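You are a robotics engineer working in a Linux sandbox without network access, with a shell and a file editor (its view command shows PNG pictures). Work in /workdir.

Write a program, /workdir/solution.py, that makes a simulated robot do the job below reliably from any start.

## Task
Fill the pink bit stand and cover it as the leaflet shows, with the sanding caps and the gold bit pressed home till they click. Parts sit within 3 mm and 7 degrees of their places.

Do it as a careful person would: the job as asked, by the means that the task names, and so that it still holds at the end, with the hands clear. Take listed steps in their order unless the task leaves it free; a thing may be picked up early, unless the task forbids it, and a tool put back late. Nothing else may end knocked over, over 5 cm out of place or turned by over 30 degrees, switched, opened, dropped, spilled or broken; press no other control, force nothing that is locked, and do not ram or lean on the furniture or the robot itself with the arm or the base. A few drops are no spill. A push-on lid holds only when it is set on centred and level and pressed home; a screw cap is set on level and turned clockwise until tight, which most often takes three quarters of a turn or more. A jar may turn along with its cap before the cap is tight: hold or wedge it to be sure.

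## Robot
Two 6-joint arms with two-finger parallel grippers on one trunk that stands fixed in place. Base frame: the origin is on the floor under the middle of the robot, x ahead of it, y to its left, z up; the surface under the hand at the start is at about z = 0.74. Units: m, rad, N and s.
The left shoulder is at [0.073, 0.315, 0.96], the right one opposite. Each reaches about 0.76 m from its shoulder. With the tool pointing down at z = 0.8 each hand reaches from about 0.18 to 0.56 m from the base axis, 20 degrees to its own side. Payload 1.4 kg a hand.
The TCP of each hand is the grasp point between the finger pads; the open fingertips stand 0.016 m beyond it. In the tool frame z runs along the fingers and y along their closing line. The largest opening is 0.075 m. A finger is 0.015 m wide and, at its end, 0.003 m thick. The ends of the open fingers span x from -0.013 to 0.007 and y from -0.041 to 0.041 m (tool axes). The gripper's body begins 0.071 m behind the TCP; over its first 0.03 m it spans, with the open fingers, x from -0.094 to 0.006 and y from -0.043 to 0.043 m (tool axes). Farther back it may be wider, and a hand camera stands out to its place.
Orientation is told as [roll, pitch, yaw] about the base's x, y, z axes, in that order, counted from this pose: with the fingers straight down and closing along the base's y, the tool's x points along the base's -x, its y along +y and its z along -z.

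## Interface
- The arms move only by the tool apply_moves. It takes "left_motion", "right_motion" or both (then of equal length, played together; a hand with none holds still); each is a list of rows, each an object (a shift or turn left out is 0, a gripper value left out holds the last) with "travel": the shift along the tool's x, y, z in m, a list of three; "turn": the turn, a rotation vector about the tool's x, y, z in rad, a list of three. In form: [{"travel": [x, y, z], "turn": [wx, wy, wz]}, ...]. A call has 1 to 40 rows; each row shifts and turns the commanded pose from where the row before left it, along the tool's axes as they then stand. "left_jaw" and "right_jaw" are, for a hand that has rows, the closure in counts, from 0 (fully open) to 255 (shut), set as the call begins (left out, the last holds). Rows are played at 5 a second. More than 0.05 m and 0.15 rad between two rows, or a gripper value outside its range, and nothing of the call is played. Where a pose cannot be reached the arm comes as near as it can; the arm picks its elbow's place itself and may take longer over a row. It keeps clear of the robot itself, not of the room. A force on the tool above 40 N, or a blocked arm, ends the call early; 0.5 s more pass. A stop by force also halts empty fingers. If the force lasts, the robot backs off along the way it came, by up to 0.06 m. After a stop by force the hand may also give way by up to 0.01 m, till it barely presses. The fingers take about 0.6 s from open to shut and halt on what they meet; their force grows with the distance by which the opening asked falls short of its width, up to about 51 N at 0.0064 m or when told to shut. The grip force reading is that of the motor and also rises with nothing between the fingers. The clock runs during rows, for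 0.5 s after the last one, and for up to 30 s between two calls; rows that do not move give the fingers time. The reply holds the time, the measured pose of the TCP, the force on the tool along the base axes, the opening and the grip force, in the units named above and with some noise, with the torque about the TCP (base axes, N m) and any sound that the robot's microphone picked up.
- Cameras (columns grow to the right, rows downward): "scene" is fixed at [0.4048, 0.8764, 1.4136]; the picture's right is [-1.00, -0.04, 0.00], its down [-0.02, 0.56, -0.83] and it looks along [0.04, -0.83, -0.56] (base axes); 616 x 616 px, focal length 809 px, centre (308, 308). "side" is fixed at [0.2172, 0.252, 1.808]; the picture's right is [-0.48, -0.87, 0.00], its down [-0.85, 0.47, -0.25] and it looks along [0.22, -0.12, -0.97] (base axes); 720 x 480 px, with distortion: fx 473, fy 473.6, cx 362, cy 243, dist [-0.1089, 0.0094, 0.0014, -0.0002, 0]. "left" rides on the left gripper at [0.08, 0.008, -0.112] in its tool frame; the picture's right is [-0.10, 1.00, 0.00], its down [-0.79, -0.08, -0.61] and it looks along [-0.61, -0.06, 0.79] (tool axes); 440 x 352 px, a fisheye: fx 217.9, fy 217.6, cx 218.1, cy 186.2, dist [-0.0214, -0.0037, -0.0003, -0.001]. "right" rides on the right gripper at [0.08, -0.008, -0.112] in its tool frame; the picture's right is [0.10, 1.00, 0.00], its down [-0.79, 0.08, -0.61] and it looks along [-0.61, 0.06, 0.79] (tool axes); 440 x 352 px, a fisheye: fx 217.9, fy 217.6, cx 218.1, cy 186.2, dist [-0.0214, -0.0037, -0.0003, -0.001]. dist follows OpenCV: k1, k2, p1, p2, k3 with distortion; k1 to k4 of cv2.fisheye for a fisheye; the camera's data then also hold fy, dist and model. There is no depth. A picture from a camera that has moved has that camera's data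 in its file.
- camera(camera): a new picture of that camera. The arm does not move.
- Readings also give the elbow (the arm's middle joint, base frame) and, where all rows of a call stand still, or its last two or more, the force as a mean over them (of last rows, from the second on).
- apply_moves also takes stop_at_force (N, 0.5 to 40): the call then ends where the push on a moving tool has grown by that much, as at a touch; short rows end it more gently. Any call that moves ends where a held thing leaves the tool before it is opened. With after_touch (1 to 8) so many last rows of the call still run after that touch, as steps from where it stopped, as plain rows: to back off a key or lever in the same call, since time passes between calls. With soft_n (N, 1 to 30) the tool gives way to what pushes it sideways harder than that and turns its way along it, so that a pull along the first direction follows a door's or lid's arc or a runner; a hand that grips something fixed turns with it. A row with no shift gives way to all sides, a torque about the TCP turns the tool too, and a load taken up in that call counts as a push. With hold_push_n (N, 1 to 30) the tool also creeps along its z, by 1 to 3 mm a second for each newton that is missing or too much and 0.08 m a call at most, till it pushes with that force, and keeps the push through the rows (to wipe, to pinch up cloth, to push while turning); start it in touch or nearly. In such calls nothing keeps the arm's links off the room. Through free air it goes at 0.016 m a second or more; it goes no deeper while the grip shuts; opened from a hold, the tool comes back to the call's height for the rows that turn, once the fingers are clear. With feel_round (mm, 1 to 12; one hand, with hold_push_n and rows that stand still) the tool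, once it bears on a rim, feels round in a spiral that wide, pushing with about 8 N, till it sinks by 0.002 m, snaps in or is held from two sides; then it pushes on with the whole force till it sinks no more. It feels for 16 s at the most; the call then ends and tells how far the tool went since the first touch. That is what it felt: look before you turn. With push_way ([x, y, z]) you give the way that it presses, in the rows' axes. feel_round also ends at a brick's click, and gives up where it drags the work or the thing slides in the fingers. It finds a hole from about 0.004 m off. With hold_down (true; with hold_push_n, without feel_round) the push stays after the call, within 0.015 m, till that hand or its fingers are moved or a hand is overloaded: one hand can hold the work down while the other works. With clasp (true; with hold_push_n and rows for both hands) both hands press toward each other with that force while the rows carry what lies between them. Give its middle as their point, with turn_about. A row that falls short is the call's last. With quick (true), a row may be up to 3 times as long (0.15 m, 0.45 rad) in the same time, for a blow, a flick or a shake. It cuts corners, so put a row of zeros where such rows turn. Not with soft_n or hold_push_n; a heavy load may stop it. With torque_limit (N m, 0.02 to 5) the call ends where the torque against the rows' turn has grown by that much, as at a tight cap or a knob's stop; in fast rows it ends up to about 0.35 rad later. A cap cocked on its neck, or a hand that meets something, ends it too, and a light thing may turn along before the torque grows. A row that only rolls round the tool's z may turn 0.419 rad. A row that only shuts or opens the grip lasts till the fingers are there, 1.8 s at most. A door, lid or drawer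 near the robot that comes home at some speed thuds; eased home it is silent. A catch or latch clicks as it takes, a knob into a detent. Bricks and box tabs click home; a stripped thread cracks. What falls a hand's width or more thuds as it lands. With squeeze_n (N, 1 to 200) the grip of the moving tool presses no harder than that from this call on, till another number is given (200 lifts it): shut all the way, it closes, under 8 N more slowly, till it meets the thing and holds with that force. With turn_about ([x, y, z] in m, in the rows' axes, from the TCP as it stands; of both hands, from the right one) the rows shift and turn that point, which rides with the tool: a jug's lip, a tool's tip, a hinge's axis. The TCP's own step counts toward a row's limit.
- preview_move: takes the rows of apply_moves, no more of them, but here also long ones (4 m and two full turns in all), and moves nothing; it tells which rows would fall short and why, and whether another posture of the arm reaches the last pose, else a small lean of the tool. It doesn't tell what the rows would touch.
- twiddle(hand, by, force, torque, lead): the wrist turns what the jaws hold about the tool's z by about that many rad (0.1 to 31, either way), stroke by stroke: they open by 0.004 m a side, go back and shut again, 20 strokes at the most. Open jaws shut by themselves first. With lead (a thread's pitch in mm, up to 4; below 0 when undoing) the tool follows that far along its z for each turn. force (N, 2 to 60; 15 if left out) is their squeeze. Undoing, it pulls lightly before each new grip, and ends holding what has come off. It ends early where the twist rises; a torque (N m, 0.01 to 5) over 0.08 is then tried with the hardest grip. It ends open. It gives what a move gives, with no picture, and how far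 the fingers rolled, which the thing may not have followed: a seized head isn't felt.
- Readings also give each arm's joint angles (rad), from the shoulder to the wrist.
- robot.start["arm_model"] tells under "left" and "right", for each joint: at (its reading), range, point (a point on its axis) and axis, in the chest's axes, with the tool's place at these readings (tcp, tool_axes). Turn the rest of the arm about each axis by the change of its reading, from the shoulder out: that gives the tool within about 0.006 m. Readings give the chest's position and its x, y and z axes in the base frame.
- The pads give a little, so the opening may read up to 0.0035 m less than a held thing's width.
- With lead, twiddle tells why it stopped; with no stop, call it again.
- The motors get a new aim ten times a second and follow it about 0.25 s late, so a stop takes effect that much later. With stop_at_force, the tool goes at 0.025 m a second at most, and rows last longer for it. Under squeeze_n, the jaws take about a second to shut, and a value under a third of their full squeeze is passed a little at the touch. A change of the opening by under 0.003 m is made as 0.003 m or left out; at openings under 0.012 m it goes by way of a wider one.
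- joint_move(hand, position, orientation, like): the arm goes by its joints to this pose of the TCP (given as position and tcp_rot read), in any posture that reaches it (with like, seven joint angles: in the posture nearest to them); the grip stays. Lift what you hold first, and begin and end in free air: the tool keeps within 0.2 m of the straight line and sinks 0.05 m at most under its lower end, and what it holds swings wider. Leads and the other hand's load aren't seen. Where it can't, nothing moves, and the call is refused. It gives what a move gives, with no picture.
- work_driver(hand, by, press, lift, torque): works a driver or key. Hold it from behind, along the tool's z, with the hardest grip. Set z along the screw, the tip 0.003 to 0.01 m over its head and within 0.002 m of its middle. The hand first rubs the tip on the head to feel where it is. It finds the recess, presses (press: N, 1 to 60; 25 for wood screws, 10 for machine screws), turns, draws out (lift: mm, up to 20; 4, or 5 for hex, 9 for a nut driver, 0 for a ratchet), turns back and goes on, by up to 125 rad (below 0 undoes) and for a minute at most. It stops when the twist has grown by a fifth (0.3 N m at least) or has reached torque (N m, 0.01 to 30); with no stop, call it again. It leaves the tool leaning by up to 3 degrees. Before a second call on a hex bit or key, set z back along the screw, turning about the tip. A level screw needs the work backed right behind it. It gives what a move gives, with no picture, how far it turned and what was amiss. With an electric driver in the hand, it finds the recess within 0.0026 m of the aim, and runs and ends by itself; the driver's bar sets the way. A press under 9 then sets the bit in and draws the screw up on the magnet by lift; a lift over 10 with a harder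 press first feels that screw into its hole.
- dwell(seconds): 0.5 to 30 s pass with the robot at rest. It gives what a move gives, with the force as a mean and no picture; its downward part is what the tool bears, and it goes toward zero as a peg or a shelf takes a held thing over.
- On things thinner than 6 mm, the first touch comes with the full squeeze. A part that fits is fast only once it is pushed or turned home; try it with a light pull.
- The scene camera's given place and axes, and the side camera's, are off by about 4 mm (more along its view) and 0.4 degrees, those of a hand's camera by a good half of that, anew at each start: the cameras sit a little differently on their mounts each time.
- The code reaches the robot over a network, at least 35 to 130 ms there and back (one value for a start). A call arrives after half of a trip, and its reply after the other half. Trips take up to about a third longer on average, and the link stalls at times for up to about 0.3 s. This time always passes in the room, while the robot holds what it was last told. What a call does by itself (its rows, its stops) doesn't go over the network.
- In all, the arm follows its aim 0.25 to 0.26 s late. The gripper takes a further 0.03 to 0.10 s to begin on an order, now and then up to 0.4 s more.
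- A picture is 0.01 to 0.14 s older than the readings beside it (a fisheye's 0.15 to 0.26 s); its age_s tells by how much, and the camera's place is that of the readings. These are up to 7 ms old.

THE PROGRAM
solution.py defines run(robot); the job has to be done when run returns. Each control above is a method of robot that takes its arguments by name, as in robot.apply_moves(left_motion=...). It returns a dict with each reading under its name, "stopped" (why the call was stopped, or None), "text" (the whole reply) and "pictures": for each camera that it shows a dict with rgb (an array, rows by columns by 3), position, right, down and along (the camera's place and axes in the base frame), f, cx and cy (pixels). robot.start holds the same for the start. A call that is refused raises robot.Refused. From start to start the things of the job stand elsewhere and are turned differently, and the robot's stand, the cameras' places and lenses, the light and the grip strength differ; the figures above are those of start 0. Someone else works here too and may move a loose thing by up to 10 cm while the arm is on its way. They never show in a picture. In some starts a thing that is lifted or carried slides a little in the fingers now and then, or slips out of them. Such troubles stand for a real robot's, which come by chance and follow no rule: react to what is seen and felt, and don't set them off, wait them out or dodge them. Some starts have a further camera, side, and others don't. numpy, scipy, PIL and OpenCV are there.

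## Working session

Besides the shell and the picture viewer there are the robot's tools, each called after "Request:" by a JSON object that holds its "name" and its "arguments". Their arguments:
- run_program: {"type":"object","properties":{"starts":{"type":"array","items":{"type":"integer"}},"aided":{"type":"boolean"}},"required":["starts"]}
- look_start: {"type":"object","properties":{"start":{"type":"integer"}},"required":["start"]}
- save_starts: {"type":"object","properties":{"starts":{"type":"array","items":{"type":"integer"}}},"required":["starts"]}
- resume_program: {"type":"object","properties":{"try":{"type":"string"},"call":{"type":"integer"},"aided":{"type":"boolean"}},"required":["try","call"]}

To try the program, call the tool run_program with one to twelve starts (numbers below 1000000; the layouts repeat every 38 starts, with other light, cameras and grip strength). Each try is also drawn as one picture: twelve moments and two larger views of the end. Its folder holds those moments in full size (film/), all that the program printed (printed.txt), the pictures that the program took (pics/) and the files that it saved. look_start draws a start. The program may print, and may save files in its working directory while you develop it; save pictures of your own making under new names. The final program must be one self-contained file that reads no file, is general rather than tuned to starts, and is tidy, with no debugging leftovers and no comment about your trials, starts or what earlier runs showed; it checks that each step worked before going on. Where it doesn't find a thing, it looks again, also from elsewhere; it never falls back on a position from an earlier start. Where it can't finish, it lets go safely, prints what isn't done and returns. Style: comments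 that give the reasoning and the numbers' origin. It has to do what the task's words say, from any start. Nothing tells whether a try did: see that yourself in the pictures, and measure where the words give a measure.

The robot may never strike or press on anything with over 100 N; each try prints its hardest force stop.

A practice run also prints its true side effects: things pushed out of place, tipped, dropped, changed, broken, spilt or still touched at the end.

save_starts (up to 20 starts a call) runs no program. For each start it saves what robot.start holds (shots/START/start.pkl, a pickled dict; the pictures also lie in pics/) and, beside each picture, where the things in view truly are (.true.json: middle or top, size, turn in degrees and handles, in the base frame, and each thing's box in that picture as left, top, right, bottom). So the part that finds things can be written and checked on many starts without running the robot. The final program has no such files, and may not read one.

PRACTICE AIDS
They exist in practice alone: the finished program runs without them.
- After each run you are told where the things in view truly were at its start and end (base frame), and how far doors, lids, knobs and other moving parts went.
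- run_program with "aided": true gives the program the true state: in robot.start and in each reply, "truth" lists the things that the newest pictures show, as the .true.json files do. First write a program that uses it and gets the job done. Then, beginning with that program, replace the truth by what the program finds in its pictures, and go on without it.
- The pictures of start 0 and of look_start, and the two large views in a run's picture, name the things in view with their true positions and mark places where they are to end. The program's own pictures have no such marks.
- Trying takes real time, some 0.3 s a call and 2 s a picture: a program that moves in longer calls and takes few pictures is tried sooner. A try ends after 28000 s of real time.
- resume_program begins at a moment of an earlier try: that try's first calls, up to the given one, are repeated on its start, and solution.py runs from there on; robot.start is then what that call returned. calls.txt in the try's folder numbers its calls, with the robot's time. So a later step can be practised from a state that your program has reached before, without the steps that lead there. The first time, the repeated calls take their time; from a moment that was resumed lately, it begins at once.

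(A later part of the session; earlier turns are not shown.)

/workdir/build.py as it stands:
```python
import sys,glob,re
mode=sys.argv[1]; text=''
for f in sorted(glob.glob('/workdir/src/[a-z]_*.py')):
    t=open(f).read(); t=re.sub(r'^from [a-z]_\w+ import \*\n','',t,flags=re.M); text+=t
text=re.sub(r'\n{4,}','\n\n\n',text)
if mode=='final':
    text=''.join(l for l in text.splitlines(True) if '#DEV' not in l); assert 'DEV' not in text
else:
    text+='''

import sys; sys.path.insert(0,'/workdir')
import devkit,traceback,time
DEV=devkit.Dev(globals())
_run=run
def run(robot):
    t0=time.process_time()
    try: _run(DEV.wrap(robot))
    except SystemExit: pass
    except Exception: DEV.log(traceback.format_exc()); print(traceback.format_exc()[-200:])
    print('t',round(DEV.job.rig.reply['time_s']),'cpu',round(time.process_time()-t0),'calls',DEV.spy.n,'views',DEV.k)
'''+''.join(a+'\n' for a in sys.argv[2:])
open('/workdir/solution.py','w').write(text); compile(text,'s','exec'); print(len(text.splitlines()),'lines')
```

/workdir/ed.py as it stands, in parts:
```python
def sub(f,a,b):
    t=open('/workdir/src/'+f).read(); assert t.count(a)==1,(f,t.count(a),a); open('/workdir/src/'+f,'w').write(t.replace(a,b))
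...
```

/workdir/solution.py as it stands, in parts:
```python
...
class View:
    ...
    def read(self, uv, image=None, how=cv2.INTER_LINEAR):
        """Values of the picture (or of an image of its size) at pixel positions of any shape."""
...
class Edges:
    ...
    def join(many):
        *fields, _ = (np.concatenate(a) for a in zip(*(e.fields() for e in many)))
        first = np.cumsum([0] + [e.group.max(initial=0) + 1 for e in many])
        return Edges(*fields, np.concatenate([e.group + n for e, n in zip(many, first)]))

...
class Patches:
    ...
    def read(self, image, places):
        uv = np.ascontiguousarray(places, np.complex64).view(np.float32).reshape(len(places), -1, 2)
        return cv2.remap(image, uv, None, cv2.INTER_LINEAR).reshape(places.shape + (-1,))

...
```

View /workdir/view/a.png

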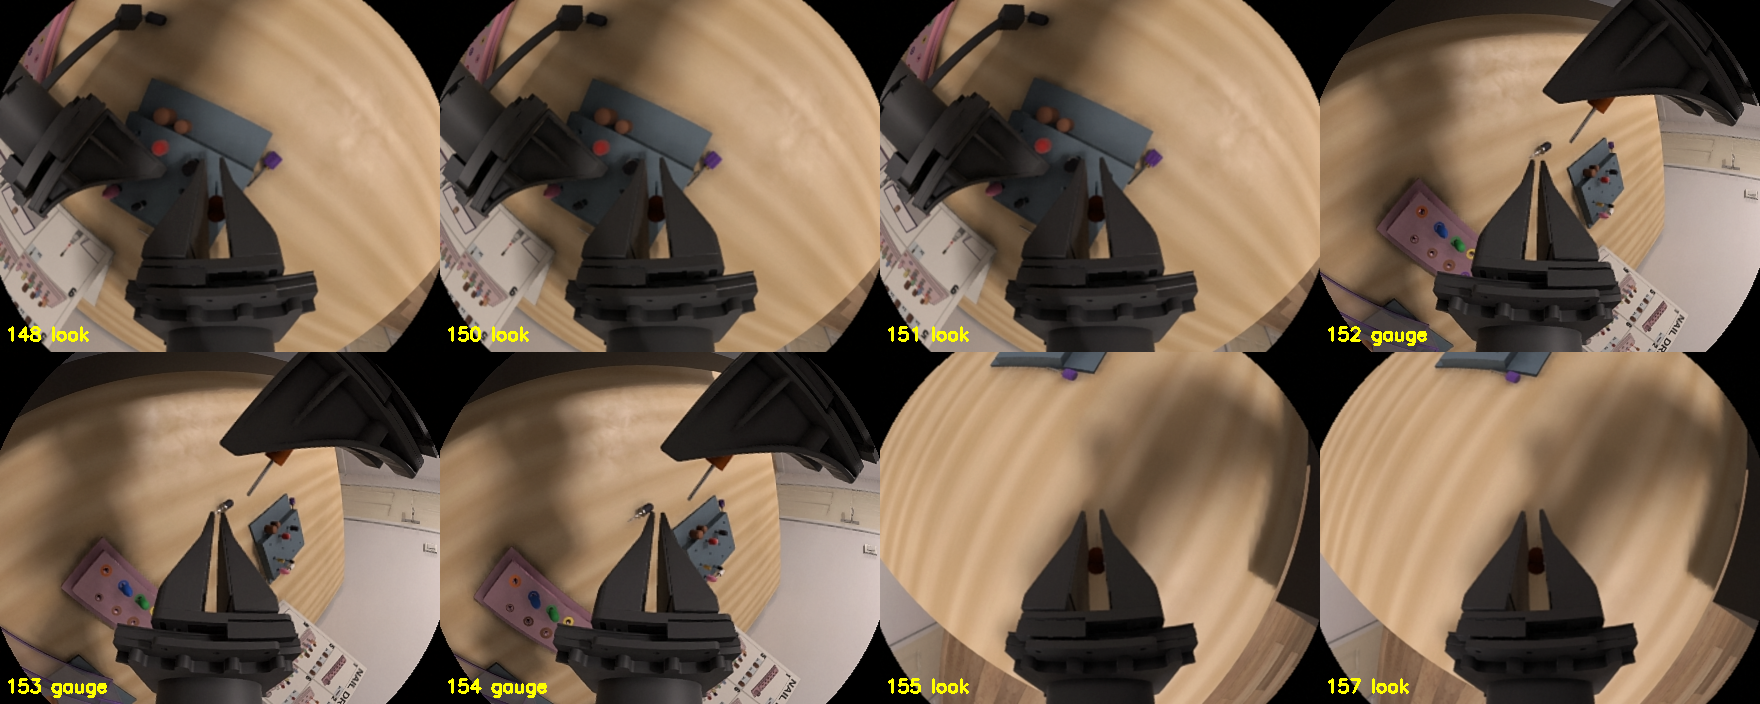

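```bash
cd /workdir; python build.py final; python - <<'EOF'
import tokenize,io
t=open('solution.py').read()
lines=t.splitlines()
a=[i for i,l in enumerate(lines) if l.startswith('# -----')]
print([(i,lines[i][60:]) for i in a])
lo=[i for i in a if 'moving and looking' in lines[i]][0]; hi=[i for i in a if 'planning a grasp' in lines[i]][0]
nxt=[i for i in a if i>lo][0]
for tok in tokenize.generate_tokens(io.StringIO(t).readline):
    n=tok.start[0]
    if (130<n<265 or 420<n<lo or nxt<n<hi) and (tok.type==tokenize.COMMENT or tok.type==tokenize.STRING and tok.string.startswith('"""')):
        print(n,' '.join(tok.string.strip('"# ').split()))
EOF
grep -n -i "trial\|earlier\|start [0-9]\|run [0-9]\|debug\|truth\|aided\|open(\|pickle" solution.py; sed -n 60,135p src/i_gauge.py | grep -v "#DEV"
```

```text
3155 lines
[(27, '------ geometry'), (160, '------ pictures'), (268, '------ the arms'), (369, '------ the shape of a hand'), (429, '------ the landmarks'), (742, '------ calibration on the job'), (926, '------ keeping clear'), (1029, '------ moving and looking'), (1298, '------ colours'), (1334, '------ the small parts'), (1640, '------ planning a grasp'), (1926, '------ a part in the fingers'), (2060, '------ what is where'), (2514, '------ the job')]
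141 With a higher count, so many points along each edge and all those between.
146 Signed distance, negative inside.
152 Where the sight lines to the points enter the box (1 = at the point), inf if never.
161 ---------------------------------------------------------------- pictures
163 every picture is balanced to show the table like this
164 radius of the lit part of a hand's picture, in focal lengths
168 One picture with its lens, its corrected pose and the pixels that show the room.
183 its picture is round, and black in the corners
186 the landmarks that gave its pose
187 images derived from it, made when first needed
194 The same picture, with its pose given in the frame M.
200 Pixels of points given in the camera's frame.
214 Unit sight lines of pixels, in the world's axes.
228 Pixels per metre at these points.
232 Values of the picture (or of an image of its size) at pixel positions of any shape.
235 remap takes no longer rows
245 The same picture, less the convex hulls of some point clouds widened by some pixels.
259 Take out colour cast and exposure, with the bare wood as the reference.
430 ---------------------------------------------------------------- the landmarks
431 Sizes are measured from pictures, in frames under the middle of each block, plate or cover.
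435 under its chamfer
437 middle of the cup's rim
440 The leaflet's plan: for each bit its hole (mm), and the radius and colour of the ring round it.
454 in both
457 where the handpiece's foot stands on the plate
462 a corner of the purple upper frame's centre line
463 colour weights that see it against wood, plate and stand
464 colour weights that see brightness
468 Weights that see a colour but give zero for another one in any light or shade.
474 Points on the edges of a thing: place, tangent, outward direction, the colour weights under which the picture gets darker on the way out, and the number of the edge that each is on.
496 Pixel positions and outward unit normals.
510 For each of a box's four sides: whether it faces the eye, points along its top, its direction and its normal.
520 Edges along which boxes (in their common frame, as is the eye) stand out against the table.
528 The polished sides mirror the table, so only top edges serve. The weights are those that found them most often in some hundred pictures.
550 Both sides of each bar of the upper frame. The lower one hardly shows against the stand.
555 a bar is 3 mm square
561 Outline of the wide open fingers (tool frame), as the hand's own camera sees it. The corners (mm; y from the pad outward) are a mean over pictures with many different mounts.
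572 one outline: all of it blurs alike
576 Fall of the weighted colour, per pixel, at offsets along the normals.
591 Place and height of each row's peak, and whether it lies inside the row.
601 Where the edges really show, within reach pixels: (which, pixel, normal, trust).
611 Change of the pixel along each normal for each of the six small motions of the points' frame.
618 The shift in the picture, up to reach pixels, that puts most of the edges on real ones, and its votes.
636 Fit a body to its edges in one picture, whose pose is given in the body's frame. spread is the covariance of the body's six small motions, first a guess of them. Returns the motion, its new covariance and for each edge point how well it agrees, from 0 to 1.
639 More unknowns take up what points have in common: blur and shadows move a whole edge by some
640 0.5 px, and the errors of model and lens move the whole picture by some 0.15 px.
662 Of all large things only the stand has less green than both red and blue.
671 Template of a footprint with a bare band round it, by the distance from its outline.
676 Best place for a box's outline in some (view, image of votes), taken to lie at a height: (score, frame).
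699 The footprint alone does not tell which end has the cup, so both ways are offered.
707 The tray stands on the robot's left; the like plate on the right is not it. It begins square to the table. Its footprint is nearly a square too, so each range of turns gets a guess of its own.
716 Part of the plate is seen through the cover, which makes it redder but leaves it dark.
724 The upper frame is the brighter and more often in sight; the cover may lean on the plate's edge.
733 The leaflet, an A3 sheet, leans on a rest at the far side. It is found as the band of paper that begins at its lower edge; returns the frame there, or None.
743 ---------------------------------------------------------------- calibration on the job
744 The motors' readings miss the fingertips by more than a hole is wide, and differently in each
745 posture. So every picture of a hand is matched to the stand, the tray and the hand's own fingers,
746 and one Kalman filter learns from that where the landmarks are and how each arm is truly built.
748 rad of play in each joint ...
749 ... which is new after the joint has turned this far
752 a landmark lies flat, but for this
753 the cover need not
754 how well a hand knows what it holds
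755 how well a footprint gives its place
756 how far a landmark may go when it is touched
760 A body fitted to its edges in a view whose pose is given in the body's frame, within a spread.
766 in pixels
772 its frame in the camera's
773 22 is the 0.1 % point of chi-square with six degrees of freedom. In a wide search a mere
774 corner of a body fits in many places.
776 Long edges agree however far a body has slid along them, so its x and y are counted apart.
783 48 errors of the build, then the 6 joints' play
788 for each landmark found, the frame its motion counts from
789 The sizes are those that the robot's description gives: millimetres and some degrees.
827 A landmark's frame (for None: the hand's own), and how it seems to move for the hand's camera with each unknown.
843 How large a known landmark shows in a picture.
851 Fit a landmark or the fingers; None if too little of it is in the picture.
860 Move all unknowns so that the body lies before the camera as it was fitted.
870 Start a landmark afresh at a guessed place.
877 Copies of the filter, in growing order of what they suppose has happened.
880 the arm is off more than usual, or a nudge
887 not found yet, or carried off
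895 Learn from one landmark in one picture. Returns whether it showed.
903 In the right place some 0.5 to 0.85 of the edges agree, and in a wrong one under 0.4.
916 Let the world's frame be the first landmark's, so that what has been found stays put while the arms are still being learnt.
927 ---------------------------------------------------------------- keeping clear
930 Tool orientations: pointing down, then swung by tilt toward the azimuth with the camera's side low (a negative tilt leans back, with the fingers' flare low), then rolled out of that plane.
937 Poses with these orientations whose point origin (tool frame) lies at the points.
959 Azimuth of a point from a hand's shoulder.
965 Points along a box's upper edges, which a flat side of the hand may meet between its own points.
973 Obstacles above the table: boxes, and balls as rows of x, y, z and radius.
992 Least distance of a hand in each pose from the obstacles, counted up to enough.
1002 Most balls are plainly beyond the fingertips or beside the fingers.
1011 Height of a hand's lowest point over the table.
1017 Balls that enclose an arm from its elbow to the fingertips, for many postures.
1299 ---------------------------------------------------------------- colours
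1300 Medians from balanced pictures. The first six are what the parts are seen against.
1312 Two log ratios, which shading leaves alone, and the log brightness. The 8 tames dark noise.
1318 For each pixel the chance of each colour of the palette; the rest is for none of them. The tray's and the stand's colours count only where behind says that these may show, and shade is far likelier on a wall.
1324 Noise is some 2 grey levels; gloss and blur mostly make a colour paler, not different.
1335 ---------------------------------------------------------------- the small parts
1342 A head's silhouette at each angle between its axis and the sight line, as complex numbers (real part toward the top): evenly spaced points and their outward normals.
1358 A bit, a cap or the handpiece. Its place is that of its head's middle, and its axis runs from foot to top. The profile has rows of height over the foot and radius; below it a bit has its shank.
1367 where it is best held
1368 the head end for end
1370 Balls along the axis that fill it: offsets from the middle, and radii.
1375 Points on it with which it may rest on something, from the middle.
1378 Its radius at every millimetre of its height, for the pads. A mandrel has a steel collar.
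1384 None while it is held or lost
1385 where to begin looking for it then
1386 how well it fitted the pictures
1387 whether its top was told from its foot in a hand
1393 A frame at its foot, with z along it and y level.
1404 From afar the ends of a cap look much alike, so what a close look told of them is kept. A small error in height is taken out: a part stands or lies on the table, a box or a hole's floor.
1425 Profiles in mm, measured from close pictures. The order is the leaflet's.
1444 For an image of points: how far along the sight lines the nearest box is met (1 = at the point), and where the tray, the stand and an upright wall of theirs may show.
1461 The places between two corners at which the views agree on a small patch of a colour.
1481 A head stands out from what is round it; a wall of the same colour does not.
1489 What some views show round one point, each redrawn as by a plain camera that looks straight at it. Places in a patch are complex numbers.
1522 Another part's colour may lie in front of this one, so it tells less against it.
1529 Places and depths of points (..., 3) in all patches (..., patches).
1538 For each pose: the head's contrast summed over the views, the shank's (for a cap: its mouth's), and how much of the head's outline is in sight.
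1551 the eye's end
1553 where it hides the head, its own rim counts, which may be of any shade
1564 the open end has a dark hollow, and the closed one has none
1575 A shank mirrors the room and has no colour of its own: it is a line unlike both its sides.
1576 It ends at the foot, which tells it from the long lines that edges and shadows make.
1583 a low wall is a dark line, too
1591 What speaks against poses of a part at rest: it is sunk into the table, a box or another part, it floats, or it is neither flat nor upright. An upright bit's shank may be in a hole.
1609 The best pose of a part in some patches, found by breeding: the best poses of each round have children that differ from them by less and less.
1627 a head alone hardly tells its ends apart
880:            trial = copy.deepcopy(self)                  # the arm is off more than usual, or a nudge
882:            trial.P[at, at] += (5 * SLACK) ** 2
884:            trial.P[at, at] += (0.1 * self.build) ** 2
885:            trial.loosen(name, SHOVED / 4)
886:            yield [trial]
889:        trials = [copy.deepcopy(self) for _ in guesses]
890:        for trial, M in zip(trials, guesses):
891:            trial.place(name, M)
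892:        yield trials
897:        for trials in self.explanations(view, hand, q, name):
898:            fits = [(match, trial) for trial in trials if (match := trial.match(view, hand, q, name))]
901:            match, trial = max(fits, key=lambda fit: fit[0].support)
902:            afresh = not np.array_equal(trial.anchor[name], self.anchor.get(name))
908:                self.anchor, self.x, self.P = trial.anchor, trial.x, trial.P
    return Edges.join([Edges(*Edges.join(edges).fields()[:4]), Edges(foot, sideways, -UP, weight[0])])


def side_view(view, tool, opening):
    """The other hand's picture less the fingers, with its pose in their frame; None if they are not found."""
    view = view.seen_from(tool)
    fingers = finger_sides(view.eye, opening)
    shift, _ = best_shift(view, fingers, 36)
    middle = fingers.point.mean(0)
    first = view.rays(view.project(middle) + shift) * norm(middle - view.eye) + view.eye - middle
    spread = np.diag([5 * MM, 3 * MM, 5 * MM, 0.012, 0.03, 0.012]) ** 2
    motion, _, agreeing = register(view, fingers, spread, np.r_[first, 0, 0, 0], 5)
    if agreeing.mean() < 0.55:
        return None
    view = view.seen_from(motion).without(hand_clouds(np.eye(4), opening)[:4], 2)
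    view.shared = {}
    return view


def rounding(view, cap, held):
    """By how much the corners of the end that is taken for a cap's foot are cut off: under 1 mm of
    blur at the square open end, over 1.6 mm at the closed one."""
    local = view.seen_from(held)
    cells = grid(np.arange(-2.5 * MM, 4 * MM, 0.1 * MM), np.linspace(-1, 1, 161) * (cap.radius + 2 * MM), 0)
    uv = local.project(cells[..., :1] * UP + cells[..., 1:2] * unit(cross(UP, local.eye)))
    green = local.read(uv, how=cv2.INTER_CUBIC)[..., 1]
    inside = (green <= (np.median(green[0]) + np.median(green[33:48, 50:-50])) / 2) & local.shows(uv)
    inside = np.r_[cells[inside] @ np.array([1, 1j, 0]), 4 * MM]
    # How far it reaches to one side, a corner, the end, a corner and the other side, for some slants.
    reach = (inside[:, None, None] / np.exp(1j * DEG * (np.arange(-12, 13)[:, None] + np.arange(90, 271, 45)))).real
    return np.min(reach.max(0) @ np.array([0.354, -0.5, 0.707, -0.5, 0.354]))


def swung(held, swing):
    """A part's frame after it has swung about the middle of the grip."""
    return frame(rot(EY * swing), PAD_MIDDLE) @ frame(None, -PAD_MIDDLE) @ held


def seek_bit(view, bit, expected):
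    """Where a held bit has most of its edges on real ones. It may have been taken the other way round."""
    tries = []
    for start, doubt in ((expected, 0), (expected @ bit.flip, 20)):
        for swing in np.arange(-42, 43, 3) * DEG:
            M = swung(start, swing)
            local = view.seen_from(M)
            shift, votes = best_shift(local, part_sides(bit, local.eye), 14)
            ray = view.rays(view.project(M[:3, 3]) + shift)
            tries.append((votes - 6 * abs(swing) - doubt, frame(M[:3, :3], view.eye - ray * view.eye[1] / ray[1])))
    return max(tries, key=lambda t: t[0])[1]


def seek_cap(view, cap, expected):
    """Only some millimetres of a cap's edges stand out of the fingers, so it is sought by its area: it
    has to cover what is of its colour and nothing else. Of like places the nearest counts."""
    steps = np.arange(-75, 76) * 0.4 * MM
    cells = grid(steps, steps, 0)[..., [0, 2, 1]] + PINCH
    uv = view.project(cells)
    own = colour_chances(view.read(uv), dict(tray=1, stand=1, wall=0))[..., COLOURS.index("cap")]
    evidence, shifts, tries = np.float32((2 * own - 0.8) * view.shows(uv)), (cells - PINCH)[55:-55, 55:-55], []
    for swing in np.arange(-96, 97, 4) * DEG:
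        x, _, z = np.moveaxis(carry(inverse(swung(expected, swing)), cells[20:-20, 20:-20]), -1, 0)
        inside = np.float32(np.abs(x) < np.interp(z, *cap.profile.T, left=0, right=0))
        votes = cv2.matchTemplate(evidence, inside, cv2.TM_CCORR) - (norm(shifts) / (2 * MM)) ** 2 - 14 * abs(swing)
        tries.append((votes.max(), shifted(swung(expected, swing), shifts.reshape(-1, 3)[votes.argmax()])))
    return max(tries, key=lambda t: t[0])[1]


def gauge(view, part, expected):
    """How much of a held part's outline is found in a side view, and its frame in the tool's frame."""
    M = (seek_cap if part.is_cap else seek_bit)(view, part, expected)
    local = view.seen_from(M)
    edges = part_sides(part, local.eye)
    in_plane = np.kron(np.eye(2), M[:3, :3].T) * [1.5 * MM, 1e-5, 1.5 * MM, 1e-4, 0.06, 1e-4]
    motion, _, agreeing = register(local, edges, in_plane @ in_plane.T, reach=5)
    seen, M = local.shows(local.project(carry(motion, edges.point))).sum(), M @ motion
    return agreeing.sum() / (seen + 3), M @ part.flip if part.is_cap and rounding(view, part, M) > 1.3 * MM else M
```

```bash
cd /workdir; grep -n -A2 "polished sides" src/c_marks.py; grep -n "mostly score\|it scores\|some 0.5 to\|a mean over\|turned out" src/*.py | cut -c1-200
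```

```text
102:    """The polished sides mirror the table, so only top edges serve. The weights are those that found
103-    them most often in some hundred pictures."""
104-    found = [ring_edges(HOLES[name], r * MM, tint(np.array(c, float), STAND_COLOUR))
src/c_marks.py:136:    (mm; y from the pad outward) are a mean over pictures with many different mounts."""
src/d_track.py:164:            # In the right place some 0.5 to 0.85 of the edges agree, and in a wrong one under 0.4.
src/i_gauge.py:9:# The fingers' side view (mm, x and z in the tool's frame), a mean over many such pictures.
src/j_scene.py:16:FAIR_FIT, GOOD_FIT = 0.3, 0.45     # true parts mostly score 0.55 to 1, shadows and prints under 0.45
src/j_scene.py:170:    if score > 0.38:                       # it scores 0.4 to 0.8, and other things up to 0.35
src/k_job.py:32:        self.bias = dict.fromkeys(HANDS, np.array([-0.5 * MM, 0]))       # where holes have turned out to be
```

```bash
cd /workdir; python - <<'EOF'
from ed import *
sub('c_marks.py','''The weights are those that found
    them most often in some hundred pictures."""''','''The weights are fitted to its
    colours in pictures."""''')
EOF
python build.py final && python smoke.py x && cp solution.py final_c.py; md5sum solution.py
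```

```text
3155 lines
unused ['_'] []
long []
7563dd972de8f046677a65d61e7261ae  solution.py
```

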